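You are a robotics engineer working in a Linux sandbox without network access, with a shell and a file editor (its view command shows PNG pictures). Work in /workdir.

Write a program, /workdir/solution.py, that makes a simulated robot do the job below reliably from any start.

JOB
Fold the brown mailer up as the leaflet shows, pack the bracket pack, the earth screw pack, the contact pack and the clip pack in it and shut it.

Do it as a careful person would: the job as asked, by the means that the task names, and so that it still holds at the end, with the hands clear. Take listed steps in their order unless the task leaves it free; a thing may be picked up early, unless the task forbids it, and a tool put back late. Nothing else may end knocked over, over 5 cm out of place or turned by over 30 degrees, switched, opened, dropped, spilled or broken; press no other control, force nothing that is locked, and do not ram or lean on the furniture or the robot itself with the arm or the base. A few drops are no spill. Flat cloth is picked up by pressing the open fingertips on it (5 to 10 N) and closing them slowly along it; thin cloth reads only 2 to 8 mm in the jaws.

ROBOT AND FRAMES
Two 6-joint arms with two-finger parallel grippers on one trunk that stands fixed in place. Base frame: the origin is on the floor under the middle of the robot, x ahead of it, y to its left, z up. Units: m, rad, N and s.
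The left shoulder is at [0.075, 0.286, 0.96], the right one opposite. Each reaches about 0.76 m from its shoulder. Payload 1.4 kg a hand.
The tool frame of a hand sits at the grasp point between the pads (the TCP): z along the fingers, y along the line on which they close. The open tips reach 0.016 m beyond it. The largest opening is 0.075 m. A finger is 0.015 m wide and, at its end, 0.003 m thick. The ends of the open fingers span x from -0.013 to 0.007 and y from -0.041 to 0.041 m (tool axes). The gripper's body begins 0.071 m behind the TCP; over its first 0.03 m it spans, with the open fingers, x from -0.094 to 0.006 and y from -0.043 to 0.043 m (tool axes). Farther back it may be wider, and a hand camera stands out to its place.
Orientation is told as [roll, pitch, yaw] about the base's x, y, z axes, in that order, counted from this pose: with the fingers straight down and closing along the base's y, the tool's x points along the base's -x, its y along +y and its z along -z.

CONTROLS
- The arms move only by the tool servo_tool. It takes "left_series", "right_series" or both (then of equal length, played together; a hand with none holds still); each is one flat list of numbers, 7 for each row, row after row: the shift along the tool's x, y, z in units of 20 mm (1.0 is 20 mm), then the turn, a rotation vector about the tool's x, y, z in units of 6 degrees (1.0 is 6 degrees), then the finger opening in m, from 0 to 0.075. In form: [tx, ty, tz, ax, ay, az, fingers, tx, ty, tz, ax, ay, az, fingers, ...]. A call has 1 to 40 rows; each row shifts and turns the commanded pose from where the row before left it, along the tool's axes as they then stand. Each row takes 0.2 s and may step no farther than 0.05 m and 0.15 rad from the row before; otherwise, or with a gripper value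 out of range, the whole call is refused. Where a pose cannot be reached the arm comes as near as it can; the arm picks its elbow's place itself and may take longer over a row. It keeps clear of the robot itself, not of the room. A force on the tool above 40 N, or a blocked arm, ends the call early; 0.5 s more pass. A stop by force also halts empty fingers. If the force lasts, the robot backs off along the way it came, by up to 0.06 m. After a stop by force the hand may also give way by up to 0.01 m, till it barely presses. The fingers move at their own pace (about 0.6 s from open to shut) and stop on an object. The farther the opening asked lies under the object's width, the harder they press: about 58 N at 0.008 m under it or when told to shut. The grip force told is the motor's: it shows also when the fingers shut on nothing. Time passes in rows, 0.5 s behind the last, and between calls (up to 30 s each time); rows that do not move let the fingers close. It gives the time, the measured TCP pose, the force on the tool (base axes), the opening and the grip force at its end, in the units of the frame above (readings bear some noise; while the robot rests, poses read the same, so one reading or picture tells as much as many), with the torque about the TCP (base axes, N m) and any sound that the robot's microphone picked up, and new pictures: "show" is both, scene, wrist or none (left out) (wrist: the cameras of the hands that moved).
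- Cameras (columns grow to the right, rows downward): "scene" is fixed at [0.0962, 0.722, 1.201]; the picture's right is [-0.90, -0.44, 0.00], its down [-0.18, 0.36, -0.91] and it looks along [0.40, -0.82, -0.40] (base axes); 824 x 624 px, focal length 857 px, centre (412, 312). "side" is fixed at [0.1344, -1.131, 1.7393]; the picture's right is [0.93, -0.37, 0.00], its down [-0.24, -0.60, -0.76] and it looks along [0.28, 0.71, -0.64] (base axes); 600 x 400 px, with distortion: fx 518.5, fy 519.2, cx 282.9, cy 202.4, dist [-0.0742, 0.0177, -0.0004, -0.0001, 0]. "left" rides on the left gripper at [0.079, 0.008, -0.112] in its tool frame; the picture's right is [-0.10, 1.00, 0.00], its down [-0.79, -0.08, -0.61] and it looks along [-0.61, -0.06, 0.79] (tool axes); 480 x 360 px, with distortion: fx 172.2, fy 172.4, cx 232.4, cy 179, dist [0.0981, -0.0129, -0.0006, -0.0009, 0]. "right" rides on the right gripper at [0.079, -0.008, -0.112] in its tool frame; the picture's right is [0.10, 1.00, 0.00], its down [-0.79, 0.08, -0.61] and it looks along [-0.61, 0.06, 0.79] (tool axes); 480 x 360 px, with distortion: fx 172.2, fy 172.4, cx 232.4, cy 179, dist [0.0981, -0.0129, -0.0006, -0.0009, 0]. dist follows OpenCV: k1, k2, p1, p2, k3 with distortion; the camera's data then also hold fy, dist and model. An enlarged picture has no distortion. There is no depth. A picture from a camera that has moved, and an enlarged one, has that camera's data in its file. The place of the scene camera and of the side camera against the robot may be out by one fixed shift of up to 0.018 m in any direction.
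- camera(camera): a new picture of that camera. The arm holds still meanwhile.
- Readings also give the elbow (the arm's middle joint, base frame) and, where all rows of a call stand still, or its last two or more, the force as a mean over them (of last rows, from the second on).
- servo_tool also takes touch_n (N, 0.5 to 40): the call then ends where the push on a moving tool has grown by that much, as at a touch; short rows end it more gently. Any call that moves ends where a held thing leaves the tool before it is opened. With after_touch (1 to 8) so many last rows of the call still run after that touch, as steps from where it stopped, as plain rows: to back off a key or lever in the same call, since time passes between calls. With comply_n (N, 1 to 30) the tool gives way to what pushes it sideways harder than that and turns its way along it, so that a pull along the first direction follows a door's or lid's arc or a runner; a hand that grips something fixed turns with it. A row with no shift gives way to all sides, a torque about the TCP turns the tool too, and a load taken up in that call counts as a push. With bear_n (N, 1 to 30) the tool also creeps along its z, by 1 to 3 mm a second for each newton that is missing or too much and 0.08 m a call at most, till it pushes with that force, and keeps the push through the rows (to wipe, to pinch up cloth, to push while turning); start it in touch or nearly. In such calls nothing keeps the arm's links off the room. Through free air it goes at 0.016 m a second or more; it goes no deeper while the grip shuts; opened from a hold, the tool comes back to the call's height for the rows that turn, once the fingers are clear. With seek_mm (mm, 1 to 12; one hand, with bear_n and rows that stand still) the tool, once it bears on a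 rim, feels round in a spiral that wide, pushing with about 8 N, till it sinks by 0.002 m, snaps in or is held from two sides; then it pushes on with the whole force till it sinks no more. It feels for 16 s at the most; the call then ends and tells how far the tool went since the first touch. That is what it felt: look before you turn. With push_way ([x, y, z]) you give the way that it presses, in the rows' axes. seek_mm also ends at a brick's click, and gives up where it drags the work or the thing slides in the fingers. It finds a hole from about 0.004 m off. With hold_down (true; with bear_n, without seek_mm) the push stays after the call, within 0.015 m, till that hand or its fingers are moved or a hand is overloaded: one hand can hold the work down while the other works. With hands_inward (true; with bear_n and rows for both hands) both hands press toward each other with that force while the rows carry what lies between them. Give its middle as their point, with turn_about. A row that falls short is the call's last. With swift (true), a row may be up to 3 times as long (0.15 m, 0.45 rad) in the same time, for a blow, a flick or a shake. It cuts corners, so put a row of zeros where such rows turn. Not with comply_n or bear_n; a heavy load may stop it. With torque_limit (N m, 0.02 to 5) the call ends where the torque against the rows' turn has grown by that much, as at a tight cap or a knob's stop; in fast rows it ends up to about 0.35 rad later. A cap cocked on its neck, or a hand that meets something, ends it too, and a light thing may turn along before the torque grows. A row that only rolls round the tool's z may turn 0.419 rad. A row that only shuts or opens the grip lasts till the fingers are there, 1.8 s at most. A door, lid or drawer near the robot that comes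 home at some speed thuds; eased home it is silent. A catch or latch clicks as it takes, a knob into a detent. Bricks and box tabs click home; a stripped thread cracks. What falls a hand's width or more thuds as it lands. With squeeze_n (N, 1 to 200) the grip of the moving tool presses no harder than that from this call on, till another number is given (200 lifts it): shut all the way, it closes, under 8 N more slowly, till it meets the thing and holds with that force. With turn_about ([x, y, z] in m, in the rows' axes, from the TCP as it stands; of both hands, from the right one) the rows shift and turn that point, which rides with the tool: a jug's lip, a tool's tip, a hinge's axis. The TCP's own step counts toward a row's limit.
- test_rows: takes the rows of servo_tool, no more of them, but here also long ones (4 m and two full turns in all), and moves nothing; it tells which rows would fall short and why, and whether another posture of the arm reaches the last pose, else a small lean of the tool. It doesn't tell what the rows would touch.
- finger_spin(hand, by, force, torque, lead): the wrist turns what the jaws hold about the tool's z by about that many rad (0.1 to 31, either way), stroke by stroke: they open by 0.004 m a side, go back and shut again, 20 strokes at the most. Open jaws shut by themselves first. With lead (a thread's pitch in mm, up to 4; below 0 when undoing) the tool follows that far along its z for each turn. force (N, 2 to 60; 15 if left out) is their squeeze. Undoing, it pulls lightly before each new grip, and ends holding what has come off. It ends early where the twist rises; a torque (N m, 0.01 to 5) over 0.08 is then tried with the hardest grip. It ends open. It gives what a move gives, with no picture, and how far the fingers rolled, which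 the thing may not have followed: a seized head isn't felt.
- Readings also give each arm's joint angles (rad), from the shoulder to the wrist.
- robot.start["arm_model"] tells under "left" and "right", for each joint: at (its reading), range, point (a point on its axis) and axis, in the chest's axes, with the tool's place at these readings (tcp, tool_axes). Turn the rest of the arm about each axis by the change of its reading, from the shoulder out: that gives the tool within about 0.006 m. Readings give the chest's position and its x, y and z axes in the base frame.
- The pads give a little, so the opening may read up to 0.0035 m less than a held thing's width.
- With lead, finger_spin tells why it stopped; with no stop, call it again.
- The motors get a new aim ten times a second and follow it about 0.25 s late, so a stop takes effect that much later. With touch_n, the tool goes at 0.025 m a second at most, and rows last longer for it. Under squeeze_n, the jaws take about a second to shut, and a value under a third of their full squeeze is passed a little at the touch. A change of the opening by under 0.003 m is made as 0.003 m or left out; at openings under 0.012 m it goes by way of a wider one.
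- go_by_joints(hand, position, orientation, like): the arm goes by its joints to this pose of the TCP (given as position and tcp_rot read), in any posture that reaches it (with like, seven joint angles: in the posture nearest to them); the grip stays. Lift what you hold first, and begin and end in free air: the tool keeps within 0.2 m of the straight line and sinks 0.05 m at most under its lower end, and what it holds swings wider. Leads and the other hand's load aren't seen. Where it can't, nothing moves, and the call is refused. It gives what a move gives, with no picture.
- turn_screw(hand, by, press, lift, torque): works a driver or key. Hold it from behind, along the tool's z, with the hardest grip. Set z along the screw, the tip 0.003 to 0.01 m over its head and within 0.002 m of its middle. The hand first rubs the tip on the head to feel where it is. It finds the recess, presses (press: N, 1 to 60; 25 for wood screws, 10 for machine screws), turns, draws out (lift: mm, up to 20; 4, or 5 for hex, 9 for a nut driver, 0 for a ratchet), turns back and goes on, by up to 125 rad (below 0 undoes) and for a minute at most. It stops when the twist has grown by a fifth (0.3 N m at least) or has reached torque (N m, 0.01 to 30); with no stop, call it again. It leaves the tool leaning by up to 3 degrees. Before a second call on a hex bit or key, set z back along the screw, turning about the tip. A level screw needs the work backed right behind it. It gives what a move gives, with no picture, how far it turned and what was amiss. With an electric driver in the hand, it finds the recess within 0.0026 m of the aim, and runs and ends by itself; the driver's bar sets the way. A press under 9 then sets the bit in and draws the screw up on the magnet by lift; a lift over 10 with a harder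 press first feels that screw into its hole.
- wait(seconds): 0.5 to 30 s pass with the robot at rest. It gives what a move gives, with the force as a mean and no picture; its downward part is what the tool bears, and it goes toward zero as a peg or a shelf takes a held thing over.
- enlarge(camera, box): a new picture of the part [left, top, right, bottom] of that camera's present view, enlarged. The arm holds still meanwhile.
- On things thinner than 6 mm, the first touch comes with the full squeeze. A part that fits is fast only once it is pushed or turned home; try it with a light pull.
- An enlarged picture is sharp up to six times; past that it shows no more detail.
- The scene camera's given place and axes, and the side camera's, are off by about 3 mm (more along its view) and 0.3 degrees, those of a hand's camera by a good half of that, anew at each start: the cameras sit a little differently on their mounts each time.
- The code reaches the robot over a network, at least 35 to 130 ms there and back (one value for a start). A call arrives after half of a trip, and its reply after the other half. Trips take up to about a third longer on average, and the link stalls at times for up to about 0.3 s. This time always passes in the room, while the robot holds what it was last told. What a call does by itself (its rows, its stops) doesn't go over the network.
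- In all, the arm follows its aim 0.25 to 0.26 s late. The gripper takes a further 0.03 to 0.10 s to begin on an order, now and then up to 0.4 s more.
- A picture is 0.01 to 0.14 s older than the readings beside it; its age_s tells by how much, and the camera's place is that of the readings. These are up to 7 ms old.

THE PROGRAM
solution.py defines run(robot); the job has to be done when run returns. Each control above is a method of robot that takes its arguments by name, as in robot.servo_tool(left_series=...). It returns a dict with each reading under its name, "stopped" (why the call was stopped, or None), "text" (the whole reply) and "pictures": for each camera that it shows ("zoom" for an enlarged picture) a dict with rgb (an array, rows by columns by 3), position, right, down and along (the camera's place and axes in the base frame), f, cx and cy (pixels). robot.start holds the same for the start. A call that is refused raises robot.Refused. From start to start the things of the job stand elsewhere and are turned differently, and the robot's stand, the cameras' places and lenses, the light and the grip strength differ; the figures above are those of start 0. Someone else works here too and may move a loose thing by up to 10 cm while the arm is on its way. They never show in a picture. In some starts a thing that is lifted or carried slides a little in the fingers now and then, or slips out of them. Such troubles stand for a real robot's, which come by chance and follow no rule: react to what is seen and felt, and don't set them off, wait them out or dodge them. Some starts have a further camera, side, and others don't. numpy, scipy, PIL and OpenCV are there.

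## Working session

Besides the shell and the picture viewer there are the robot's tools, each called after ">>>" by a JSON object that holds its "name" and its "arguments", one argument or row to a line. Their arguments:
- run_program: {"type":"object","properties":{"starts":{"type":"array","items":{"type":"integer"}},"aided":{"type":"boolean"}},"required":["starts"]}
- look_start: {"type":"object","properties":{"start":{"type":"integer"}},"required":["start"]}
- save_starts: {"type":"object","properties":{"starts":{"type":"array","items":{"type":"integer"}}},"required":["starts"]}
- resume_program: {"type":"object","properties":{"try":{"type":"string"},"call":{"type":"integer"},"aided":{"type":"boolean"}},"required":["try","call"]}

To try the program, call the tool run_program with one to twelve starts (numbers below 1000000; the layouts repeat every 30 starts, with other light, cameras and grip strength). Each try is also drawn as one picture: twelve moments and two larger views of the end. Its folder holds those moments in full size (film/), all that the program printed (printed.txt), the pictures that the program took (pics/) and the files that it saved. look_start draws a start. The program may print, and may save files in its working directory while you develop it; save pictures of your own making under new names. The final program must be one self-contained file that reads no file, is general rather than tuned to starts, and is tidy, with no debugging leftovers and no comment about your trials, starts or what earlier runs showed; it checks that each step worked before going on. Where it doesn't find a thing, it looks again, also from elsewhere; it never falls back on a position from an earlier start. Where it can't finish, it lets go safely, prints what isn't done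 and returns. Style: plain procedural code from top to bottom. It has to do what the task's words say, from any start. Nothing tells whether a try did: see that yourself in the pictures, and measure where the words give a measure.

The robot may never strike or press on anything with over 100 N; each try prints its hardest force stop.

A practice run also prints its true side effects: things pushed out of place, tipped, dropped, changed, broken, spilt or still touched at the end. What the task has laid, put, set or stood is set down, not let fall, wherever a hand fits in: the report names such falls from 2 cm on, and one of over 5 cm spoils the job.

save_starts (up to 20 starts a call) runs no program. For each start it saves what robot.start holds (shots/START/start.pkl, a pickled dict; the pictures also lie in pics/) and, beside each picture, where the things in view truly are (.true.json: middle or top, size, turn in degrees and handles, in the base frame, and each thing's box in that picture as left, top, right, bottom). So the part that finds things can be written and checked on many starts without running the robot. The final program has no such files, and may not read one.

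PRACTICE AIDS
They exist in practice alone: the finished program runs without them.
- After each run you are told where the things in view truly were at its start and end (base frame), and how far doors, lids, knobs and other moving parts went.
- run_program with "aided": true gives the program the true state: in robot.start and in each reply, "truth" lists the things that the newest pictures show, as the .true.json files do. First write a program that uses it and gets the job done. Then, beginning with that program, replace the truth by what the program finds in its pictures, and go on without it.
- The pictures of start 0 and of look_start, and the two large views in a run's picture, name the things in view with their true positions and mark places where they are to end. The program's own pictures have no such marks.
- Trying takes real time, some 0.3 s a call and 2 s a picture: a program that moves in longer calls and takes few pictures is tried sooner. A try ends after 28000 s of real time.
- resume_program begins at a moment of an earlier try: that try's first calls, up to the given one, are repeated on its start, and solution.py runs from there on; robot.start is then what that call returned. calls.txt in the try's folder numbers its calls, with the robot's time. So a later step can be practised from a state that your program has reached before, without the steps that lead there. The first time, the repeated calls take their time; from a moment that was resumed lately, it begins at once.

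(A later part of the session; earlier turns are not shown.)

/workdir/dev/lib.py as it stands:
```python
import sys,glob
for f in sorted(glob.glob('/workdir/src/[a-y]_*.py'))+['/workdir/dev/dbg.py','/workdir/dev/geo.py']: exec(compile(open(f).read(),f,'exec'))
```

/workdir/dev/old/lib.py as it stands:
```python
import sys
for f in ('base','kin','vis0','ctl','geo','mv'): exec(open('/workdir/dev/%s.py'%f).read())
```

```bash
cd /workdir; cat src/f_lid.py; cat dev/final.py; cat /tmp/lg.sh; cat dev/mk.py
```

```text
# ---------------------------------------------------------------- the lid

AT_LID = (-70, 120, 200), (-10, -42, -10)


def on_panel(h, name, point, folds):
    """A point of the flat blank (z up from the card's middle) in the box frame, mirrored for the right hand."""
    x, mirror = X.copy(), np.array([1, SIDE[h], 1])
    for crease, deg in folds.items():
        x[CREASE[crease]] = np.radians(deg)
    R, t = frames(x)[name]
    return mirror * to_box(R @ (mirror * point) / 1000 + t)


def crease_tuck(h):
    """Takes the tuck flap by its side edge and twists it forward, which bends the lid back."""
    start, bent = angle('lid'), angle('tuck flap')

    def at(lid, deg, w, y=62.0):
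        twist = min(angle('back wall') + lid + deg, 162 - 0.45 * max(lid, 0))
        R = box_axes() @ ry(-twist) @ rz(-18 * SIDE[h]) @ rx(-90 * SIDE[h]) @ DOWN
        return spot(h, on_panel(h, 'tuck flap', (276, y, 0), {'lid': lid, 'tuck flap': deg}), R, w)

    reach(h, spot(h, (0, 220, 230), (-50, -10, 0), 0.06), at(start, bent, 0.06, 150), at(start, bent, 0.06, 120))
    go(h, at(start, bent, 0.06), step=0.015)
    go(h, at(start, bent, 0), still=4, squeeze_n=25)
    note('pinch', h)
    go(h, *[at(lid, bent, 0) for lid in np.linspace(start, min(start, 0), 5)], step=0.015)
    for lid, deg in ((-10, 25), (-24, 55), (-36, 85), (-44, 112)):
        go(h, at(lid, max(deg, bent), 0), step=0.015, turn=0.1)
        note(deg, h)
    go(h, at(-28, 85, 0), at(-15, 60, 0), step=0.015, turn=0.1)
    go(h, at(-15, 58, 0.035), still=2, squeeze_n=200)
    go(h, at(-15, 58, 0.035, 150), at(-5, 15, 0.035, 190), spot(h, (40, 220, 220), (-50, -10, -20), 0.035))
    note('done', h)
    expect('lid', -10, 8)
    expect('tuck flap', 50, 12)
    peek(h, *AT_LID)


def fold_tuck(h='left'):
    hold_for(h, on_side_wall, TURNED_LEFT)
    go(OTHER[h], on_side_wall(OTHER[h], down=12))
    for _ in range(3):
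        crease_tuck(h)
        if angle('tuck flap') > 30:
            leave_wall(OTHER[h], on_side_wall)
            park(OTHER[h])
            return
    raise Stuck('the tuck flap does not stay bent')


def fold_wing(h, goal=166):
    """The front finger swings a wing round its crease, while the jaws close and pinch it towards the lid."""
    name = h + ' lid wing'
    start = angle(name)

    def at(deg, gap=0.0, force=0.0):
        folds = {name: deg, 'lid': angle('lid') + 2.5 * force * cos(deg)}
        point, below = (on_panel(h, name, (183, 136, z), folds) for z in (-1.5, -2.5))
        normal = below - point
        R = rz(SIDE[h] * np.interp(deg, (0, 130), (16, 4))) @ pitched(h, -angle('lid'), -75, -90)
        w = np.interp(deg, (85, 140, 180), (OPEN, 0.034, 0.002))
        return spot(h, point + (gap - 1.2 * force + np.interp(deg, (20, 70), (4, 1.5))) * normal, R, w, -1, -force * normal)

    side = box_axes()[:, 1] * SIDE[h]
    first = at(start, 12)
    reach(h, spot(h, (40, 230, 180), (-45, -10, -60), OPEN), (first[0] + 0.03 * side, *first[1:]), first)
    note('behind', h, -1)
    for part in np.array_split(np.arange(start, goal, 6), 4):
        go(h, *[at(deg, 0, np.interp(deg, (135, 150), (2.2, 0))) for deg in part], step=0.012, squeeze_n=15)
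        note('%.0f' % part[-1], h, -1)
    go(h, at(goal), still=12)
    note('pinch', h, -1)
    go(h, *[at(deg, 2) for deg in np.arange(goal - 5, 125, -5)])
    note('open', h, -1)
    go(h, *[at(deg, 2) for deg in np.arange(125, 86, -5)])
    note('open', h, -1)
    go(h, (aim(h)[0] + 0.06 * side, first[1], OPEN, NO_PUSH))
    note('done', h, -1)
    go(h, spot(h, (40, 230, 180), (-45, -10, -60), OPEN))


def fold_wings():
    for h, place in (('right', TURNED_RIGHT), ('left', SHUTTING)):
        name = h + ' lid wing'
        hold_for(h, on_side_wall, place)
        go(OTHER[h], on_side_wall(OTHER[h], down=12))
        for goal in (166, 170, 173, 175):
            fold_wing(h, goal)
            expect(name, 94, 8)
            expect('lid', angle('lid'), 4)
            expect('tuck flap', min(angle('tuck flap'), 46), 6)
            peek(h, *AT_LID)
            if angle(name) > 73:
                break
        carry(OTHER[h], on_side_wall, *SHUTTING)
        leave_wall(OTHER[h], on_side_wall)
        if angle(name) < 73:
            raise Stuck(f'the {name} does not stay in')
        # Seen nearly edge on, a wing's angle is told only roughly.
        expect(name, 96, 3)


def shut_lid(h):
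    """One finger brings the lid down while the other bends the tuck flap in behind the front wall."""
    def on_lid(lid, theta, w, push=(0, 0, 0), gap=0.0, y=55.0, radius=79):
        slant = np.interp(theta, (15, 50, 85), (-5, 8, 32))
        R = box_axes() @ rx(SIDE[h] * np.interp(theta, (15, 85), (14, 0))) @ ry(-theta) @ rz(-SIDE[h] * slant) @ rx(-90 * SIDE[h]) @ DOWN
        point = to_world(on_panel(h, 'lid', (124.6 + radius, y, -1.5 - gap), {'lid': lid}) * (1, SIDE[h], 1))
        return point - R @ (0.004, SIDE[h] * w / 2, 0.014), R, w, np.r_[box_axes() @ push, 0]

    def astride(lid, tuck, force=2.3, **more):
        bend = 2.5 * np.clip((tuck - start) / 50, 0, 1)
        push = -force * np.array([cos(lid), 0, sin(lid)]) - bend * np.array([cos(lid + tuck), 0, sin(lid + tuck)])
        return on_lid(lid, lid + tuck / 2, min(OPEN, 0.082 * cos(tuck / 2) + 0.003 * sin(tuck / 2)), push, **more)

    lid, start = angle('lid'), angle('tuck flap')
    reach(h, spot(h, (40, 230, 200), (-50, -10, 0), OPEN), astride(lid, start - 6, 0, gap=28, y=130))
    go(h, astride(lid, start - 6, 0, gap=28), step=0.015)
    note('astride', h)
    go(h, *[astride(deg, start) for deg in np.linspace(lid, 38, 6)], step=0.012)
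    note('lowered', h)
    steps = (39, 70), (40, 88), (42, 104), (45, 115), (52, 115), (58, 115), (63, 114), (68, 113)
    follow(h, [astride(*step) for step in steps], limit=10, step=0.008, tries=3)
    note('in', h)
    w = ARM[h]['w']
    go(h, on_lid(71, 114, w, (-1, 0, -4)), on_lid(74, 104, w, (-1, 0, -4)), on_lid(78, 94, w, (-1, 0, -5)), step=0.008, turn=0.08, unload=True)
    note('open', h)
    go(h, on_lid(84, 84, w, (-1, 0, -6)), on_lid(90, 80, w, (0, 0, -6)), step=0.008)
    note('down', h)
    go(h, on_lid(90, 80, w, (0, 0, -13)), still=3)
    note('press', h)
    go(h, on_lid(90, 80, w, gap=10), on_lid(90, 80, w, gap=70, y=130))
    note('free', h)


def press_lid(h):
    def at(z, down=0):
        return spot(h, (-38, 25, z), (-15, -15, -20), 0.04, 0, (0, 0, -down))

    reach(h, at(160), at(120))
    go(h, at(66, 6), at(63, 16), step=0.006, still=3)
    let_go(h)


def shut_mailer(h='left'):
    """A lid that springs up is opened again, by its tuck flap, and shut anew; one that stops short is pressed home."""
    o = OTHER[h]
    for attempt in range(7):
        if angle('lid') > 68:
            press_lid(h)
        else:
            park(h)
            peek(o, *BESIDE)
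            press_side_wall(o)
            peek(h, *BESIDE)
            if angle('lid') > 25:
                crease_tuck(h)
                if attempt == 2:
                    let_go(o, 0.08)
                    fold_wings()
                    continue
            shut_lid(h)
            let_go(o, 0.08)
            park(o)
        expect('back wall', 90.5, 0.7)
        expect('lid', 91, 25)
        expect('tuck flap', 88, 15)
        peek(h, *BESIDE)
        if angle('back wall') + angle('lid') > 175.7:
            park(h)
            return
    raise Stuck('the lid does not stay shut')
# builds the tidy solution.py
import glob,re,ast,sys
s=''.join(open(f).read() for f in sorted(glob.glob('/workdir/src/[a-y]_*.py')))
s='\n'.join(l for l in s.split('\n') if not re.match(r'\s*(note|mark)\(',l) and not l.endswith('# dev'))
ast.parse(s); assert 'note(' not in s and 'mark(' not in s
open(sys.argv[1] if len(sys.argv)>1 else '/workdir/solution.py','w').write(s)
print(len(s.split('\n')),'lines')
#!/bin/bash
# lg.sh RUN_START from to
sed -n "/MARK $2/,/MARK $3/p" /workdir/runs/${1/_/_start}/log.txt | sed -E 's/ [lr](iwa|owa|wto|fea|bea)=[0-9\/]+//g; s/ +/ /g; s/ fwa=(88|89|90)//; s/ bwa=(88|89|90)//; s/; the commanded.*//' | cut -c1-170
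# mk.py FIRST:LAST [run mark]   or   mk.py EXP [run mark]
import sys,pickle,base64,glob
s=''.join(open(f).read() for f in sorted(glob.glob('/workdir/src/[a-y]_*.py'))+['/workdir/dev/dbg.py'])
if ':' in sys.argv[1]: s+='\ndef run(robot): run_steps(robot,%r,%r)\n'%tuple(sys.argv[1].split(':'))
else: s+=open('/workdir/dev/'+sys.argv[1]+'.py').read()
if len(sys.argv)>2:
    d=(glob.glob('/workdir/runs/%03d_*'%int(sys.argv[2])) if sys.argv[2].isdigit() else glob.glob('/workdir/runs/'+sys.argv[2]))[0]
    m=pickle.load(open(d+'/marks.pkl','rb'))[sys.argv[3]]
    s+='\nSTATE=%r\n'%base64.b64encode(pickle.dumps(m)); print(d,m[0])
open('/workdir/solution.py','w').write(s)
```

```bash
cd /workdir; bash /tmp/lg.sh 060_56 fold_left_side zzz | head -70; echo; bash /tmp/lg.sh 060_55 fold_left_side fold_right_side | head -60; cat dev/dbg.py
```

```text
MARK fold_left_side 374 t=674 | 413 -17 0 a-2 t0
 look#53 l OK 0.78 3 moved [-2.9 2.1 -0.5] err [1. 6. 0.]
grip l [-60.8 46.1 21.3] e [2 1 0] w2.0 | 414 -17 2 a-3 t1 
 resync r True [4. 2. 0.]
 look#54 r OK 0.86 1 moved [ 0.7 1.6 -0.5] err [0. 5. 1.]
tilt l [-64.3 55.9 29. ] e [-2 5 -6] w4.1 | 411 -3 0 a-3 t0 
under r [-16.5 206.1 18.9] e [-5 2 -1] w0.0 | 411 -4 2 a-2 t1 
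level r [-12.4 200.7 47.4] e [-1 3 2] w0.0 | 419 -33 3 a-3 t2 
64 r [-14.9 149.2 98.5] e [-3 3 3] w8.2 | 418 -33 3 a-3 t2 
88 r [-16.3 108.4 105.3] e [-4 3 1] w55.8 | 418 -33 2 a-3 t2 
124 r [-15.9 83.7 95.4] e [-4 3 -2] w53.0 | 418 -33 2 a-3 t2 
160 r [-22.4 61.7 81.7] e [-9 6 -2] w55.8 | 418 -33 2 a-3 t2 
180 r [-26.2 59.7 62. ] e [-13 2 -8] w55.8 | 418 -33 2 a-3 t2 
215 r [-25.1 74. 32.7] e [-13 -11 -12] w53.0 | 418 -33 2 a-3 t2 
237 r [-24. 87.3 19.2] e [-12 -16 -12] w41.8 | 418 -33 2 a-3 t2 
248 r [-21. 96.6 14.2] e [ -9 -19 -11] w33.7 | 418 -33 2 a-3 t2 
pinch r [-15.1 109. 22.4] e [-2 -9 -3] w2.4 | 418 -32 1 a-3 t1 
stroke r [-14.9 109.3 11.2] e [-3 -9 -6] w3.4 | 418 -31 1 a-3 t0 
ease r [-17.8 109.4 6.2] e [-6 -9 -7] w13.3 fwa=87 | 418 -31 1 a-3 t0 
pinch r [-14.5 107.1 22.5] e [-1 -8 -3] w2.4 fwa=87 | 417 -30 1 a-4 t0 
stroke r [-15.2 107.5 11.8] e [-3 -7 -5] w3.4 | 417 -30 1 a-4 t0 
ease r [-17.9 107.3 6.6] e [-6 -7 -6] w13.3 fwa=87 | 417 -30 1 a-4 t0 
open r [ -6.3 96.2 113.1] e [5 4 1] w30.3 fwa=87 | 417 -30 1 a-3 t0 
pressed r [ -9.7 104.8 55.5] e [-5 -2 -9] w7.8 | 417 -30 1 a-3 t0 
off r [ -5.1 116.4 122.5] e [4 0 1] w8.5 | 417 -30 1 a-3 t1 
pressed r [-10.6 107.2 51.5] e [ -5 -4 -13] w7.1 | 417 -29 1 a-3 t0 
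off r [ -6.4 113.5 121.3] e [3 3 0] w8.5 | 417 -29 2 a-3 t1 
pressed r [-11.8 106.4 47.3] e [ -7 -3 -17] w7.1 | 417 -29 1 a-3 t0 
off r [ -4.3 115.1 125. ] e [5 1 3] w8.5 | 417 -29 2 a-3 t1 
Stopped: the right side wall did not click home. Not done: folding the right side, creasing the tuck flap, packing, folding the wings, shutting the lid

MARK fold_left_side 353 t=646 | 406 3 0 a-1 t0
 look#49 l OK 0.73 2 moved [-1.3 0.6 -0.1] err [ 9. -2. -0.]
grip l [-63. 46. 19.9] e [ 0 1 -1] w2.0 | 404 3 2 a-2 t2 
 resync r True [ 4. 0. -1.]
 look#50 r OK 0.76 1 moved [ 3.4 -1.7 -0.4] err [ 8. -0. 0.]
tilt l [-66.4 59.7 28.3] e [-4 8 -6] w2.3 | 399 18 18 a-1 t9 
under r [-16.2 208.3 16.4] e [-4 1 -3] w0.0 | 398 12 22 a-1 t11 
level r [-13.1 203. 44.5] e [-1 1 -1] w0.0 | 400 -1 2 a-2 t2 
64 r [-13.9 151. 95.9] e [-2 1 1] w7.9 | 400 -1 2 a-2 t1 
88 r [-15.1 108.6 104. ] e [-3 2 0] w56.1 | 400 -1 2 a-2 t1 
124 r [-15.1 87.1 96.4] e [-3 -1 -1] w53.1 | 400 -1 1 a-2 t1 
160 r [-17.4 63. 85. ] e [-5 5 1] w56.1 | 400 -1 1 a-2 t1 
180 r [-17.3 57.5 69. ] e [-5 4 -1] w56.1 fwa=87 | 400 -1 1 a-2 t0 
215 r [-16.8 62.6 43.8] e [-5 -1 -3] w53.1 fwa=87 | 400 -1 1 a-2 t0 
237 r [-15. 71.4 31.8] e [-3 -1 -1] w41.6 fwa=87 | 400 -1 1 a-2 t0 
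248 r [-14.8 78.3 27. ] e [-3 -2 0] w36.0 fwa=87 | 400 -1 1 a-2 t0 
pinch r [-15. 98.9 21.4] e [-2 1 -5] w8.3 | 399 1 2 a-2 t1 STOP stopped in row 1 (right hand): the held thing left the tool
stroke r [-15. 100.2 10. ] e [-3 0 -7] w9.6 | 399 1 0 a-2 t0 SOUND heard: click, click
ease r [-16.5 97.9 6.8] e [-4 2 -6] w12.5 | 399 1 1 a-2 t0 
open r [ -8.1 98. 113.3] e [4 2 1] w29.7 | 399 1 1 a-2 t1 
 resync r True [-2. 3. 3.]
pressed r [ 4. 105.8 61.9] e [ 9 -3 -3] w10.2 rlwi=-6 | 399 1 0 a-2 t0 
off r [ -4.8 115.5 122.1] e [5 1 1] w9.2 | 399 1 1 a-2 t0 
 look#51 r OK 0.77 1 moved [ 3.2 -1.3 0.4] err [10. 3. 1.]
MARK fold_right_side 397 t=712 | 395 6 0 a-2 t0
# dev helpers (not in the final program)
import pickle, os, copy
np.set_printoptions(precision=4, suppress=True, linewidth=170)
def overlay(view, x=None, scale=2):
    x = X if x is None else x
    im = np.clip(view['rgb'][..., ::-1] * 200, 0, 255).astype(np.uint8); im[view['hidden'], 0] = 160
    im = cv2.resize(im, None, fx=scale, fy=scale, interpolation=cv2.INTER_CUBIC)
    uv, d = edge_pixels(view, x, EDGE_PANEL, EDGE_POINT)
    for u in uv[d > .03]: cv2.circle(im, tuple(int(v) for v in np.clip((u + .5) * scale, -99, 9999)), 1, (0, 0, 255), -1)
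    for u in find_edges(view, x, 3)[3]: cv2.circle(im, tuple(int(v) for v in (u + .5) * scale), 1, (0, 255, 0), -1)
    return im
def sheet(ims, cols, path='/tmp/l.png', width=None):
    ims = list(ims); ims += [ims[0] * 0] * (-len(ims) % cols)
    im = np.vstack([np.hstack(ims[i:i + cols]) for i in range(0, len(ims), cols)])
    if width: im = cv2.resize(im, None, fx=width / im.shape[1], fy=width / im.shape[1], interpolation=cv2.INTER_AREA)
    cv2.imwrite(path, im)
def truth(r=None):
    return {t['name'].replace('brown mailer ', ''): t for t in (r or G['last']).get('truth', [])}
def true_box(r=None):
    m = truth(r)['brown mailer']
    return np.array([*m['centre'][:2], np.radians((m['yaw'] + 270) % 360 - 180)])
def short_name(n):
    return ''.join(w[:1] if i < len(n.split()) - 1 else w[:2] for i, w in enumerate(n.split()))
def ang(r=None):
    T = {n: t for n, t in truth(r).items() if not G.get('hide') or not any(k in n for k in G['hide'])}; m = T.get('brown mailer', {})
    return ' '.join(short_name(n) + '=%.0f' % t['now'] for n, t in sorted(T.items()) if 'now' in t and abs(t['now']) > G.get('min', 1.5)) + (' | %.0f %.0f %.0f a%.0f t%.0f' % (*(np.array(m['centre']) * 1000 - [0, 0, 741]), m['yaw'] + 90, m['tilt']) if m else '')
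def note(tag, h=None, finger=0):
    if h is None: print(tag, ang()); return
    print(tag, h[0], tip_place(h, finger).round(1), 'e', ((where(h)[0] - aim(h)[0]) @ box_axes() * 1000).round().astype(int), 'w%.1f' % (1000 * G['last'][h + '_gripper_width']), ang(), extra())
    if 'sim' in G: G['sim'].snap(tag)
    elif G.get('film'): call('camera', camera=G['film'])
def extra():
    s = ''
    if G.get('short', 0) > 1e-3: s += ' SHORT %.0f' % (G['short'] * 1000)
    if G.get('stop'): s += ' STOP ' + ' '.join(l for l in G['stop'].split('\n') if not l.startswith(('left', 'right', 't:', 'chest', 'truth', 'stops so')))[:130]
    if G.get('sound'): s += ' SOUND ' + G['sound']
    if G.get('tight'): s += ' TIGHT ' + ' '.join('%s%d:%.2f' % (*k, v) for k, v in sorted(G.pop('tight').items()))
    G['short'] = 0; G['stop'] = G['sound'] = None
    return s + (' :: ' + G['sim'].news() if 'sim' in G else '')
_call = call
def call(name, **k):
    r = _call(name, **k); G['n'] = G.get('n', 0) + 1
    for l in r['text'].split('\n'):
        if 'sound' in l.lower() or 'click' in l.lower() or 'thud' in l.lower(): G['sound'] = (G.get('sound') or '') + l[:120]
    for t in r.get('truth', []): G.setdefault('T', {})[t['name'].replace('brown mailer ', '')] = t
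    return r
_command = command
def command(h):
    q = ARM[h]['q']; lo, hi = ARM[h]['range'].T
    for j, m in enumerate(np.minimum(q - lo, hi - q)):
        if m < (.6 if j == 2 else .16): G.setdefault('tight', {})[h[0], j + 1] = min(m, G.get('tight', {}).get((h[0], j + 1), 9))
    return _command(h)
_look = look
def look(h, *a, **k):
    if 'sim' in G:
        X[:3] = true_box(); G['view'] = None
        for n, t in truth().items():
            if n in CREASE: X[CREASE[n]] = np.radians(t['now'])
        return True
    p0 = to_box(where(h)[0]); before = copy.deepcopy((X, G['cov'], ARM)); sure = [n for n, i in CREASE.items() if G['cov'][i, i] < np.radians(3.5) ** 2]
    ok = _look(h, *a, **k); T = truth()
    r = {k: v for k, v in G['last'].items() if k != 'arm_model'}; r['pictures'] = {h: dict(r['pictures'][h], rgb=cv2.imencode('.png', r['pictures'][h]['rgb'])[1])}
    G.setdefault('shots', []).append((h, before, r, G['n']))
    err = ((X[:3] - true_box()) * [1000, 1000, 57.3]).round() if 'brown mailer' in T else ''
    print(' look#%d' % (len(G['shots']) - 1), h[0], 'OK' if ok else 'FAILED', '%.2f %.0f' % (G['share'], G['surprise']), 'moved', (to_box(where(h)[0]) - p0).round(1), 'err', err,
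          ' '.join('%s=%.0f/%s' % (short_name(n), angle(n), '%.0f' % T[n]['now'] if n in T else '?') for n in CREASE if n not in sure or abs(angle(n) - T.get(n, {}).get('now', angle(n))) > 3))
    return ok
_spot_pack, _is_packed, _table_front = spot_pack, is_packed, table_front
def spot_pack(name):
    t = truth().get(name)
    if 'sim' in G:
        yaw = PLACE.get(name, (0, 0, 0))[2]; PLACE[name] = np.array([*t['centre'][:2], yaw + wrapped(t['yaw'] - yaw, 180)]); return 1
    c = _spot_pack(name)
    if c and t and 'front' in G: print('  pack', name, '%.2f' % c, PLACE[name].round(3), 'err', ((PLACE[name][:2] - t['centre'][:2]) * 1000).round(), '%.0f' % wrapped(PLACE[name][2] - t['yaw'], 180))
    return c
def is_packed(name):
    t = truth().get(name)
    if 'sim' in G: return (abs(to_box(np.array(t['centre']))[:2]) < (56, 94)).all()
    c = _is_packed(name); print('  packed', name, c, t and (to_box(np.array(t['centre'])).round(), 'yaw %.0f' % wrapped(t['yaw'] - np.degrees(X[2]), 180), t.get('tilt'))); return c
def table_front(view):
    f = G['FRONT'] if 'sim' in G else _table_front(view); print('  front %.3f' % f); return f
SKIP = ('robot', 'last', 'marks', 'sim', 'shots', 'view')
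def mark(name):
    print('MARK', name, G.get('n'), 't=%.0f' % G['last']['t'], ang())
    if 'sim' in G: return
    G.setdefault('marks', {})[name] = copy.deepcopy((G['n'], X, ARM, PLACE, {k: v for k, v in G.items() if k not in SKIP}))
    pickle.dump(G['marks'], open('marks.pkl', 'wb'))
def restore(robot):
    import base64
    n, x, arm, place, g = pickle.loads(base64.b64decode(STATE))
    G.update(g, robot=robot, last=dict(robot.start)); ARM.update(arm); X[:] = x; PLACE.update(place)
def dump():
    if 'sim' not in G: pickle.dump(G.get('shots', []), open('shots.pkl', 'wb'))
def now(name): return G['T'][name]['now']
_settle = settle_command
def settle_command(h):
    if 'sim' in G: ARM[h]['sure'] = True; return
    p = where(h)[0]; _settle(h); print(' resync', h[0], ARM[h]['sure'], ((where(h)[0] - p) * 1000).round())


_run, _begin = run, begin
def run_steps(robot, first=None, last=None):
    global begin
    names = [f.__name__ for _, f in STEPS]
    STEPS[:] = STEPS[names.index(first) if first else 0:names.index(last) + 1 if last else None]
    if 'STATE' in globals(): begin = restore
    elif 'sim' in G: begin = lambda r: None
    try: _run(robot)
    finally: dump()
import builtins
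def print(*a, **k):
    if 'sim' in G or 'robot' not in G or not hasattr(G['robot'], 'servo_tool') or str(a[0] if a else '').startswith(('Stopped', 'The mailer')): builtins.print(*a, **k)
    if 'sim' not in G and hasattr(G.get('robot'), 'servo_tool'):
        with open('log.txt', 'a') as f: builtins.print(*a, **k, file=f)
```

```bash
cd /workdir; cat /tmp/m17.py; cat /tmp/sh.py; cat /tmp/pp.py; python /tmp/pp.py 060_53 | tail -20
```

```text
exec(open('/tmp/mock.py').read())
F={'front wall':89,'back wall':90,'lid':-12,'tuck flap':50}
for h in HANDS: F.update({h+' outer wall':90,h+' wall top':85,h+' inner wall':95,h+' front ear':90,h+' back ear':90})
def spot_pack(n): return 1
def is_packed(n): return True
def holds_pack(n,g): return True
for front in (.15,.3):
    reset(front,(.42,0,5),F)
    PLACE.update({'bracket pack':np.array([.42,.38,0]),'earth screw pack':np.array([.38,.46,0]),'contact pack':np.array([.4,-.36,30]),'clip pack':np.array([.36,-.45,0])})
    do('pack',pack_all); do('wings',fold_wings); do('shut',shut_mailer); do('press',press_lid,'left'); report(front)
    reset(front,(.41,0,15),{'front wall':80}); G['minw']=.003
    do('back',fold_back_wall); report(front)
# sh.py RUN_START i j k ... : overlay of stored looks
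exec(open('/workdir/dev/lib.py').read())
class Rb: pass
def load_shot(S,i):
    h,before,r,n=S[i]; r=dict(r); r['pictures']={h:dict(r['pictures'][h],rgb=cv2.imdecode(r['pictures'][h]['rgb'],1))}
    X[:]=before[0]; G['cov']=before[1].copy(); ARM.update(copy.deepcopy(before[2])); G['last']=r
    G['view']=make_view(r['pictures'][h],h); return h,G['view']
def shots(tag): return pickle.load(open(glob.glob('/workdir/runs/%s/shots.pkl'%tag.replace('_','_start'))[0],'rb'))
if __name__=='__main__' and len(sys.argv)>2:
    ims=[]; S=None
    for a in sys.argv[1:]:
        if '_' in a: S=shots(a); continue
        h,v=load_shot(S,int(a)); ok=study(v); print(a,h,ok,G['share'],G['surprise'],ang())
        im=overlay(v,scale=2 if len(sys.argv)<5 else 1.5); cv2.putText(im,a,(5,20),0,.7,(0,255,255),2); ims.append(im)
    sheet(ims,2)
import pickle,glob,sys,numpy as np
for a in sys.argv[1:]:
    S=pickle.load(open('/workdir/runs/%s/shots.pkl'%a.replace('_','_start'),'rb')); last=None
    for i,(h,b,r,n) in enumerate(S):
        T={t['name']:t for t in r.get('truth',[])}
        if 'brown mailer' not in T: continue
        m=T['brown mailer']; y=np.radians(m['yaw']+90); R=np.array([[np.cos(y),-np.sin(y)],[np.sin(y),np.cos(y)]])
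        o={}
        for k in ('bracket pack','earth screw pack','contact pack','clip pack'):
            if k in T:
                p=(np.array(T[k]['centre'][:2])-m['centre'][:2])@R*1000
                if abs(p[0])<70 and abs(p[1])<100 and i>40: o[k[:3]]=(round(p[0]),round(p[1]),round((T[k]['yaw']-m['yaw'])%180-90))
        if o and o!=last: print(a,i,n,o)
        last=o
060_53 61 457 {'bra': (-9, 4, -90)}
060_53 62 465 {'bra': (31, 3, -90)}
060_53 65 477 {'bra': (31, 3, -90), 'ear': (-23, 53, 0)}
060_53 66 483 {'bra': (33, 4, 89), 'ear': (-15, 52, 0)}
060_53 71 502 {'bra': (33, 4, 89), 'ear': (-15, 52, 0), 'con': (-24, -5, 0)}
060_53 72 508 {'bra': (36, 4, -90), 'ear': (-15, 52, 0), 'con': (-14, -2, 0)}
060_53 77 529 {'bra': (36, 4, -90), 'ear': (-15, 52, 0), 'con': (-14, -2, 0), 'cli': (-21, -53, 0)}
060_53 78 535 {'bra': (36, 4, -90), 'ear': (-15, 52, 0), 'con': (-14, -2, 0), 'cli': (-10, -51, 0)}
060_53 80 546 {'bra': (35, 4, -89), 'ear': (-16, 51, 1), 'con': (-14, -3, 1), 'cli': (-10, -51, 1)}
060_53 81 559 {'bra': (36, 3, -90), 'ear': (-14, 51, 0), 'con': (-13, -2, 0), 'cli': (-10, -51, 0)}
060_53 82 566 {'bra': (36, 3, -90), 'ear': (-15, 51, 0), 'con': (-13, -3, 1), 'cli': (-10, -52, 1)}
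060_53 83 573 {'bra': (36, 4, -89), 'ear': (-15, 51, 0), 'con': (-14, -2, 1), 'cli': (-10, -52, 1)}
060_53 84 586 {'bra': (36, 3, -90), 'ear': (-14, 50, 0), 'con': (-13, -3, 0), 'cli': (-10, -52, 1)}
060_53 85 593 {'bra': (36, 4, -89), 'ear': (-14, 51, 0), 'con': (-13, -2, 1), 'cli': (-9, -52, 1)}
060_53 87 627 {'bra': (35, 4, -90), 'ear': (-15, 51, 0), 'con': (-14, -3, 0), 'cli': (-10, -52, 1)}
```

```bash
cd /workdir; for d in runs/058_* runs/060_*; do echo -n "$(basename $d): "; grep -E '^(grip|tilt) ' $d/log.txt | sed -E 's/^(grip|tilt) ([lr]).* (w[0-9.]+).*\|.* (t[0-9]+).*/\1\2 \3 \4;/; s/grip/g/; s/tilt/T/' | tr '\n' ' ' | cut -c1-260; echo; done; cat /tmp/mock.py
```

```text
058_start15: gr w2.1 t0; Tr w2.3 t32; gl w2.3 t1; gr w2.1 t1; Tr w2.3 t11; gl w2.1 t1; Tl w2.3 t9; gr w8.8 t0; gl w8.8 t0; gr w8.8 t0; 

058_start22: gr w2.2 t0; Tr w2.3 t32; gl w2.2 t1; gr w2.2 t1; Tr w2.2 t11; gl w2.4 t0; Tl w2.2 t10; gr w8.8 t0; 

058_start28: gr w2.2 t0; Tr w2.2 t31; gl w2.2 t1; gr w2.2 t1; Tr w2.2 t10; gl w4.0 t0; Tl w2.2 t11; gr w8.7 t0; gl w8.7 t0; gr w8.7 t0; 

058_start31: gr w2.2 t0; Tr w2.2 t31; gr w2.2 t1; Tr w2.2 t32; gl w2.2 t1; gr w2.2 t1; Tr w2.2 t10; gl w2.0 t1; Tl w2.2 t10; gr w8.6 t0; gl w8.8 t0; gr w8.8 t0; 

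058_start35: gr w2.1 t0; Tr w2.3 t31; gl w2.2 t1; gr w2.1 t1; Tr w2.3 t10; gl w2.3 t2; Tl w2.3 t10; gr w8.7 t0; gl w8.7 t0; gr w8.9 t0; 

058_start36: gr w2.2 t0; Tr w2.4 t32; gl w2.2 t1; gr w2.2 t1; Tr w2.4 t10; gl w2.2 t2; Tl w2.4 t9; gr w8.6 t0; gl w8.6 t0; gr w8.9 t0; 

058_start37: gr w2.2 t0; Tr w2.2 t32; gl w2.2 t1; gr w2.0 t1; Tr w2.2 t10; gl w2.0 t2; Tl w2.2 t10; gr w8.8 t0; gl w8.5 t0; gr w9.0 t0; 

058_start38: gr w2.1 t0; Tr w2.2 t32; gl w1.9 t1; gr w2.1 t1; Tr w2.2 t10; gl w2.2 t1; Tl w2.2 t10; gr w8.7 t0; gl w8.9 t0; gr w8.9 t0; 

058_start40: gr w2.2 t0; Tr w2.2 t31; gl w2.2 t1; gr w2.2 t1; Tr w2.2 t11; gl w2.5 t1; Tl w2.2 t10; gr w8.7 t0; gl w8.7 t0; gr w8.7 t0; 

058_start42: gr w2.2 t0; Tr w2.4 t31; gl w2.2 t0; gr w2.2 t1; Tr w2.4 t11; gl w2.2 t2; Tl w2.4 t10; gr w8.6 t0; gl w8.6 t0; gr w8.9 t0; 

058_start43: gr w2.0 t0; Tr w2.3 t31; gl w2.0 t1; gr w2.0 t1; Tr w2.3 t10; gl w2.0 t2; Tl w2.3 t10; gr w8.6 t0; gl w8.6 t0; gr w8.6 t0; 

058_start44: gr w2.1 t0; Tr w2.2 t32; gl w2.0 t1; gr w2.1 t1; Tr w2.2 t10; gl w2.1 t2; Tl w2.2 t9; gr w8.7 t0; gl w8.7 t0; gr w9.0 t0; 

060_start46: gr w2.2 t0; Tr w2.2 t31; gl w2.2 t0; gr w2.2 t0; Tr w2.2 t10; gl w2.2 t1; Tl w2.2 t9; gr w8.7 t0; gl w8.7 t0; gr w8.7 t0; 

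060_start47: gr w2.0 t0; Tr w2.3 t31; gl w2.0 t0; gr w2.3 t0; Tr w2.3 t10; gl w2.0 t1; Tl w2.3 t10; gr w8.9 t0; gl w8.9 t0; gr w8.9 t0; 

060_start48: gr w2.4 t0; Tr w2.4 t31; gl w2.4 t0; gr w2.4 t0; Tr w2.4 t11; gl w2.4 t1; Tl w2.4 t10; gr w8.8 t0; gl w8.8 t0; gr w8.8 t0; 

060_start49: gr w2.2 t0; Tr w2.2 t32; gl w2.2 t0; gr w2.2 t0; Tr w2.2 t9; gl w2.2 t2; Tl w2.2 t9; gr w8.7 t0; gl w8.7 t0; gr w8.7 t0; 

060_start51: gr w2.2 t0; Tr w2.4 t31; gl w2.2 t0; gr w2.2 t0; Tr w2.4 t11; gl w2.2 t1; Tl w2.4 t10; gr w8.6 t0; gl w8.6 t0; gr w8.9 t0; 

060_start53: gr w2.2 t0; Tr w2.4 t32; gl w2.2 t0; gr w2.2 t0; Tr w2.4 t10; gl w2.2 t1; Tl w2.4 t10; gr w8.6 t0; gl w8.6 t0; gr w8.9 t0; 

060_start54: gr w2.3 t0; Tr w2.3 t31; gl w2.3 t0; gr w2.3 t0; Tr w2.3 t10; gl w2.3 t1; Tl w2.3 t10; gr w8.7 t0; gl w8.7 t0; gr w8.7 t0; 

060_start55: gr w2.0 t0; Tr w2.3 t31; gl w2.0 t0; gr w2.0 t0; Tr w2.3 t11; gl w2.0 t2; Tl w2.3 t9; gr w8.9 t0; gl w8.9 t0; gr w8.9 t0; 

060_start56: gr w2.0 t0; Tr w2.4 t32; gl w2.4 t0; gr w2.4 t0; Tr w2.4 t10; gl w2.0 t1; Tl w4.1 t0; 

060_start57: gr w2.1 t0; Tr w2.3 t31; gl w2.1 t0; gr w2.3 t0; Tr w2.3 t10; gl w2.3 t2; Tl w2.3 t10; gr w8.7 t0; gl w8.7 t0; gr w9.0 t0; 

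060_start59: gr w2.0 t0; Tr w2.2 t31; gl w2.0 t0; gr w2.0 t0; Tr w2.2 t12; gl w2.0 t2; Tl w2.2 t10; gr w8.8 t0; gl w8.8 t0; gr w8.8 t0; 

060_start65: gr w2.4 t0; Tr w2.4 t31; gl w2.4 t0; gr w2.0 t0; Tr w2.4 t10; gl w2.4 t1; Tl w2.4 t10; gr w8.8 t1; gl w8.8 t0; gr w8.8 t0; 

# kinematic mock: checks joint margins / reach / room along the planned waypoints
exec(open('/workdir/dev/lib.py').read())
class Rb: Refused=KeyError
rb=Rb(); rb.start=pickle.load(open('/workdir/shots/20/start.pkl','rb'))
ST={}; TAG=['']
def mock_send(commands,**k):
    for h in commands:
        a=ARM[h]; a['cmd']=commands[h][-1][:2]; p,R=fk(h,a['q'])
        G['last'].update({h+'_position':list(p),h+'_tcp_rot':list(Rotation.from_matrix(R@DOWN).as_euler('xyz')),h+'_joint angles':list(np.insert(a['q'],2,0)),h+'_gripper_width':max(a['w'],G.get('minw',.003))})
    G['rows']=G.get('rows',0)+max(map(len,commands.values()))+3
    return True
send=mock_send
def command(h):
    a=ARM[h]; q=a['q']; lo,hi=a['range'].T; m=np.minimum(q-lo,hi-q)-(0,0,.3,0,0,0); s=ST.setdefault((TAG[0],h[0]),{})
    P=np.vstack([p for k,p in pieces(h,q,a['w']) if k>1]); P=np.vstack([P]+[(p[:len(p)//2]+p[len(p)//2:])/2 for k,p in pieces(h,q,a['w']) if k in(2,3)]); x,y,z=P.T; wall=G['front']+.55
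    def low(k,v,e=''):
        if v<s.get(k,(9,))[0]: s[k]=(v,e)
    low('J',m.min(),m.argmin()+1); low('short',-G.get('short',0)); G['short']=0
    low('slab',np.hypot(np.maximum(x-.16,0),np.maximum(abs(z-.85)-.03,0)).min()); low('wall',(wall-x).min())
    low('leaf',np.max([wall-.18+.25*(z-TABLE)-x,y+.12,z-1.03],0).min()); o=abs(y)>.3
    if o.any(): low('side',z[o].min()-TABLE-.024)
    return (*fk(h,q),a['w'])
def call(n,**k): return G['last']
def note(*a): pass
def mark(*a): pass
def look(h,**k): return True
def settle_command(h): ARM[h]['sure']=True
def learn(h): pass
def reset(front,box,folds={}):
    G.clear(); ST.clear(); begin(rb); PLAY[:]=0; G['front']=front; X[:3]=box[0],box[1],np.radians(box[2]); TAG[0]='-'
    for n,a in folds.items(): X[CREASE[n]]=np.radians(a)
    go_both({h:[parked(h)] for h in HANDS}); ST.clear()
def report(pre=''):
    for (t,h),s in ST.items():
        bad=[('J%d %.2f'%(s['J'][1],s['J'][0]),s['J'][0]<.2),('short %.0f'%(-1e3*s['short'][0]),s['short'][0]<-.001)]+[('%s %.0f'%(k,1e3*s[k][0]),s[k][0]<.03) for k in ('slab','wall','leaf','side') if k in s]
        if any(b for _,b in bad): print(pre,t,h,', '.join(w for w,b in bad if b))
    ST.clear()
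def do(tag,f,*a,**k): TAG[0]=tag; return f(*a,**k)
```

```bash
cd /workdir; ls runs/060_start56; sed -n '372,392p' runs/060_start56/calls.txt | cut -c1-260; cat runs/060_start56/printed.txt | tail; ls runs/060_start56/film
```

```text
calls.txt
film
film.png
log.txt
marks.pkl
pics
printed.txt
shots.pkl
solution.py
372 670.9 s servo_tool
373 672.0 s servo_tool
374 673.5 s servo_tool
375 677.3 s servo_tool
376 681.3 s servo_tool
377 681.3 s camera
378 683.2 s servo_tool
379 685.1 s servo_tool
380 686.9 s servo_tool
381 687.9 s servo_tool
382 688.7 s go_by_joints
383 691.3 s servo_tool
384 691.4 s camera
385 692.7 s servo_tool
386 695.9 s servo_tool
387 697.4 s servo_tool
388 699.2 s servo_tool
389 701.0 s servo_tool
390 701.9 s servo_tool
391 702.9 s servo_tool
392 704.7 s servo_tool
Stopped: the right side wall did not click home. Not done: folding the right side, creasing the tuck flap, packing, folding the wings, shutting the lid
00_0s.png
01_29s.png
02_68s.png
03_91s.png
04_138s.png
05_178s.png
06_251s.png
07_314s.png
08_438s.png
09_541s.png
10_710s.png
11_771s.png
```

```bash
cd /workdir; ls runs | grep -E '^05[2-9]' | tr '\n' ' '; echo; f=$(ls runs/054_start28/log.txt runs/054_start28/printed.txt 2>/dev/null | head -1); sed -n '/MARK fold_left_ears/,$p' $f | cut -c1-230 | head -50; grep -l "did not click" runs/*/printed.txt; grep -c "click" runs/058_*/log.txt runs/060_*/log.txt | tr '\n' ' '
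```

```text
052_start0 052_start15 052_start20 052_start9 053_start15 054_start11 054_start15 054_start2 054_start22 054_start28 054_start3 054_start4 054_start9 055_start3 056_start3 057_start3 058_start15 058_start22 058_start28 058_start31 058_start35 058_start36 058_start37 058_start38 058_start40 058_start42 058_start43 058_start44 059_start31 
MARK fold_left_ears 346 t=696 bwa=89 fwa=77 lfea=81 rbea=84 rfea=88 | 413 -4 1 a-9 t0
 look#54 l OK 0.87 1 moved [-3.5 -4.9  0.1] err [ 3.  2. -0.] 
tilt r [-63.1  54.2  51.8] e [ 2 -4  2] w2.2 bwa=86 fwa=70 lfea=81 lowa=-6 rbea=84 rfea=88 rowa=3 | 416 -2 29 a0 t11 
under l [-16.7 211.3  17.9] e [-5  3 -2] w0.0 bwa=86 fwa=69 lfea=81 lowa=-6 rbea=84 rfea=88 rowa=4 | 414 -2 28 a0 t11 
level l [-13.8 204.4  42.8] e [-2  0 -2] w0.0 fwa=78 lbea=80 lfea=81 liwa=7 lowa=23 lwto=8 rbea=84 rfea=88 | 415 6 1 a0 t0 
64 l [-14.  151.4  96.7] e [-2 -1  1] w8.1 fwa=78 lbea=84 lfea=81 liwa=7 lowa=60 lwto=8 rbea=84 rfea=88 | 415 6 1 a0 t0 
88 l [-18.7 109.8 102.4] e [-6 -1 -1] w55.5 fwa=86 lbea=89 lfea=89 liwa=5 lowa=85 lwto=6 rbea=84 rfea=88 | 415 6 1 a0 t0 
124 l [-16.6  86.6  95. ] e [-4  1 -3] w55.5 fwa=86 lbea=90 lfea=90 liwa=12 lowa=90 lwto=26 rbea=84 rfea=88 | 415 6 1 a0 t0 
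160 l [-20.6  60.3  86.4] e [-8 -7  2] w57.7 fwa=86 lbea=90 lfea=90 liwa=12 lowa=90 lwto=60 rbea=84 rfea=88 | 415 6 0 a0 t0 
180 l [-21.2  56.1  70.1] e [-8 -5 -1] w57.3 fwa=86 lbea=90 lfea=90 liwa=26 lowa=90 lwto=69 rbea=84 rfea=88 | 415 6 0 a0 t0 
215 l [-20.9  60.9  39.4] e [-8 -1 -7] w54.6 bwa=83 fwa=86 lbea=90 lfea=90 liwa=56 lowa=90 lwto=78 rbea=84 rfea=88 | 415 6 0 a0 t0 
237 l [-17.8  70.4  28.6] e [-5  0 -4] w43.4 bwa=84 fwa=86 lbea=90 lfea=90 liwa=64 lowa=90 lwto=84 rbea=84 rfea=88 | 415 6 1 a0 t0 
248 l [-16.7  78.9  23. ] e [-4  2 -4] w34.7 bwa=84 fwa=86 lbea=90 lfea=90 liwa=71 lowa=90 lwto=88 rbea=84 rfea=88 | 415 6 1 a0 t0 
pinch l [-14.1  99.4  20.3] e [-1  0 -5] w8.4 bwa=84 fwa=87 lbea=90 lfea=90 liwa=112 lowa=90 lwto=68 rbea=84 rfea=88 | 415 4 1 a0 t0  STOP stopped in row 1 (left hand): the held thing left the tool; the commanded pose is now the m
stroke l [-17.1 100.3   7.9] e [-5  1 -9] w9.3 bwa=84 fwa=87 lbea=90 lfea=90 liwa=102 lowa=90 lwto=78 rbea=84 rfea=88 | 414 4 1 a0 t0 
ease l [-15.6 101.3   8.8] e [-3  2 -4] w13.3 fwa=87 lbea=90 lfea=90 liwa=102 lowa=90 lwto=78 rbea=84 rfea=88 | 415 4 1 a0 t0 
pinch l [-12.1  98.8  26.3] e [1 0 1] w8.4 fwa=87 lbea=90 lfea=90 liwa=109 lowa=90 lwto=71 rbea=84 rfea=88 | 415 4 2 a0 t1 
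stroke l [-15.7  99.3   7.6] e [-3  0 -9] w9.3 bwa=84 fwa=87 lbea=90 lfea=90 liwa=102 lowa=90 lwto=78 rbea=84 rfea=88 | 415 3 1 a0 t0 
ease l [-14.4 100.2   9. ] e [-2  0 -4] w13.3 fwa=87 lbea=90 lfea=90 liwa=102 lowa=90 lwto=78 rbea=84 rfea=88 | 415 3 1 a0 t0 
pinch l [-12.7  97.5  25.6] e [ 1 -1  0] w8.4 fwa=87 lbea=90 lfea=90 liwa=109 lowa=90 lwto=71 rbea=84 rfea=88 | 415 2 1 a0 t0 
stroke l [-16.5  98.    8. ] e [-4 -2 -9] w9.6 bwa=84 fwa=87 lbea=90 lfea=90 liwa=102 lowa=90 lwto=78 rbea=84 rfea=88 | 415 2 1 a0 t0 
ease l [-14.7  99.4   9. ] e [-2  0 -4] w13.3 fwa=87 lbea=90 lfea=90 liwa=102 lowa=90 lwto=78 rbea=84 rfea=88 | 415 2 1 a0 t0 
open l [-3.1 93.3 99.3] e [ 9 -6  7] w30.4 fwa=87 lbea=90 lfea=90 liwa=102 lowa=90 lwto=77 rbea=84 rfea=88 | 415 2 1 a0 t0 
Stopped: the left side wall did not click home. Not done: folding the left side, folding the right side, creasing the tuck flap, packing, folding the wings, shutting the lid
runs/054_start28/printed.txt
runs/060_start56/printed.txt
runs/058_start15/log.txt:2 runs/058_start22/log.txt:2 runs/058_start28/log.txt:2 runs/058_start31/log.txt:2 runs/058_start35/log.txt:2 runs/058_start36/log.txt:2 runs/058_start37/log.txt:2 runs/058_start38/log.txt:2 runs/058_start40/log.txt:2 runs/058_start42/log.txt:2 runs/058_start43/log.txt:2 runs/058_start44/log.txt:2 runs/060_start46/log.txt:2 runs/060_start47/log.txt:2 runs/060_start48/log.txt:2 runs/060_start49/log.txt:2 runs/060_start51/log.txt:2 runs/060_start53/log.txt:2 runs/060_start54/log.txt:2 runs/060_start55/log.txt:2 runs/060_start56/log.txt:2 runs/060_start57/log.txt:2 runs/060_start59/log.txt:2 runs/060_start65/log.txt:2 
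```

```bash
cd /workdir; for d in runs/058_* runs/060_*; do echo -n "$(basename $d): "; sed -n '/MARK fold_left_ears/,/MARK fold_right_side/p' $d/log.txt | grep -E '^(pinch|stroke|ease|open|pressed|off|248) ' | sed -E 's/^([a-z0-9]+) ([lr]).*(SOUND.*)/\1\2[\3]/; t; s/^([a-z0-9]+) ([lr]).*/\1\2/' | sed 's/SOUND heard: //' | tr '\n' ' '; echo; done
```

```text
058_start15: 248l pinchl strokel[click, click] easel openl pressedl offl 248r pinchr stroker[click, click] easer openr pressedr offr 
058_start22: 248l pinchl strokel[click, click] easel openl pressedl offl 248r pinchr stroker[click, click] easer openr pressedr offr 
058_start28: 248l pinchl strokel[click, click] easel openl pressedl offl 248r pinchr stroker[click, click] easer openr pressedr offr 
058_start31: 248l pinchl strokel[click, click] easel openl pressedl offl 248r pinchr stroker[click, click] easer openr pressedr offr 
058_start35: 248l pinchl strokel[click, click] easel openl pressedl offl 248r pinchr stroker[click, click] easer openr pressedr offr 
058_start36: 248l pinchl[click, click] strokel easel openl pressedl offl 248r pinchr stroker[click, click] easer openr pressedr offr 
058_start37: 248l pinchl strokel[click, click] easel openl pressedl offl 248r pinchr stroker[click, click] easer openr pressedr offr 
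058_start38: 248l pinchl strokel[click, click] easel openl pressedl offl 248r pinchr stroker[click, click] easer openr pressedr offr 
058_start40: 248l pinchl strokel[click, click] easel openl pressedl offl 248r pinchr stroker[click, click] easer openr pressedr offr 
058_start42: 248l pinchl strokel[click, click] easel openl pressedl offl 248r pinchr stroker[click, click] easer openr pressedr offr 
058_start43: 248l pinchl strokel[click, click] easel openl pressedl offl 248r pinchr stroker[click, click] easer openr pressedr offr 
058_start44: 248l pinchl strokel[click, click] easel openl pressedl offl 248r pinchr[click, click] stroker easer openr pressedr offr 
060_start46: 248l pinchl strokel[click, click] easel openl pressedl offl 248r pinchr stroker[click, click] easer openr pressedr offr 
060_start47: 248l pinchl strokel[click, click] easel openl pressedl offl 248r pinchr stroker[click, click] easer openr pressedr offr 
060_start48: 248l pinchl strokel[click, click] easel openl pressedl offl 248r pinchr stroker[click, click] easer openr pressedr offr 
060_start49: 248l pinchl strokel[click, click] easel openl pressedl offl 248r pinchr stroker[click, click] easer openr pressedr offr 
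060_start51: 248l pinchl strokel[click, click] easel openl pressedl offl 248r pinchr stroker[click, click] easer openr pressedr offr 
060_start53: 248l pinchl strokel[click, click] easel openl pressedl offl 248r pinchr stroker[click, click] easer openr pressedr offr 
060_start54: 248l pinchl strokel[click, click] easel openl pressedl offl 248r pinchr stroker[click, click] easer openr pressedr offr 
060_start55: 248l pinchl strokel[click, click] easel openl pressedl offl 248r pinchr stroker[click, click] easer openr pressedr offr 
060_start56: 248l pinchl strokel[click, click] easel openl pressedl offl 248r pinchr stroker easer pinchr stroker easer openr pressedr offr pressedr offr pressedr offr 
060_start57: 248l pinchl strokel[click, click] easel openl pressedl offl 248r pinchr stroker[click, click] easer openr pressedr offr 
060_start59: 248l pinchl strokel[click, click] easel openl pressedl offl 248r pinchr stroker[click, click] easer openr pressedr offr 
060_start65: 248l pinchl strokel[click, click] easel openl pressedl offl 248r pinchr stroker[click, click] easer openr pressedr offr 
```

```bash
cd /workdir; for d in runs/058_* runs/060_*; do echo -n "$(basename $d): "; echo -n "lifted $(grep -c '^lifted' $d/log.txt) down $(grep -c '^down [lr].* w[3-6]' $d/log.txt) thud $(grep -c thud $d/log.txt) stops: "; grep -o 'STOP [^;]*' $d/log.txt | sed -E 's/STOP //; s/stopped in row [0-9]+ //' | cut -c1-60 | sort | uniq -c | tr '\n' ' '; echo; done
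```

```text
058_start15: lifted 5 down 6 thud 0 stops:       2 (left hand): the held thing left the tool       1 (right hand): the force on the tool passed its limit at 43 N       1 (right hand): the held thing left the tool 
058_start22: lifted 3 down 3 thud 0 stops:       1 (left hand): the force on the tool passed its limit at 40 N        2 (left hand): the held thing left the tool 
058_start28: lifted 7 down 8 thud 0 stops:       1 (left hand): the held thing left the tool       2 (right hand): the held thing left the tool 
058_start31: lifted 7 down 8 thud 0 stops:       2 (left hand): the arm was blocked       2 (left hand): the held thing left the tool 
058_start35: lifted 6 down 8 thud 0 stops:       2 (left hand): the held thing left the tool 
058_start36: lifted 7 down 6 thud 0 stops:       1 (left hand): the force on the tool passed its limit at 47 N        1 (left hand): the held thing left the tool       1 (right hand): the held thing left the tool 
058_start37: lifted 6 down 7 thud 0 stops:       2 (left hand): the held thing left the tool       1 (right hand): the held thing left the tool 
058_start38: lifted 6 down 7 thud 0 stops:       3 (left hand): the held thing left the tool 
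058_start40: lifted 4 down 5 thud 0 stops:       1 (left hand): the held thing left the tool       1 (right hand): the held thing left the tool 
058_start42: lifted 6 down 7 thud 0 stops:       1 (right hand): the held thing left the tool 
058_start43: lifted 5 down 6 thud 0 stops:       1 (left hand): the held thing left the tool 
058_start44: lifted 7 down 7 thud 0 stops:       3 (left hand): the held thing left the tool       1 (right hand): the held thing left the tool 
060_start46: lifted 8 down 8 thud 0 stops:       2 (left hand): the held thing left the tool       2 (right hand): the held thing left the tool 
060_start47: lifted 7 down 8 thud 0 stops:       3 (left hand): the held thing left the tool 
060_start48: lifted 7 down 8 thud 0 stops:       1 (left hand): the held thing left the tool       1 (right hand): the held thing left the tool 
060_start49: lifted 5 down 6 thud 0 stops:       1 (left hand): the force on the tool passed its limit at 40 N        2 (left hand): the held thing left the tool       1 (right hand): the held thing left the tool 
060_start51: lifted 8 down 8 thud 0 stops:       1 (left hand): the held thing left the tool       1 (right hand): the held thing left the tool 
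060_start53: lifted 7 down 7 thud 0 stops:       1 (left hand): the force on the tool passed its limit at 40 N        2 (left hand): the held thing left the tool       1 (right hand): the held thing left the tool 
060_start54: lifted 7 down 7 thud 0 stops:       1 (left hand): the held thing left the tool       1 (right hand): the held thing left the tool 
060_start55: lifted 8 down 9 thud 0 stops:       1 (left hand): the held thing left the tool       2 (right hand): the held thing left the tool 
060_start56: lifted 2 down 2 thud 0 stops:       1 (left hand): the force on the tool passed its limit at 40 N        2 (left hand): the held thing left the tool 
060_start57: lifted 7 down 7 thud 0 stops:       1 (left hand): the held thing left the tool 
060_start59: lifted 7 down 7 thud 0 stops:       1  TIGHT l3:0.57       1 (left hand): the held thing left the tool 
060_start65: lifted 6 down 7 thud 0 stops: 
```

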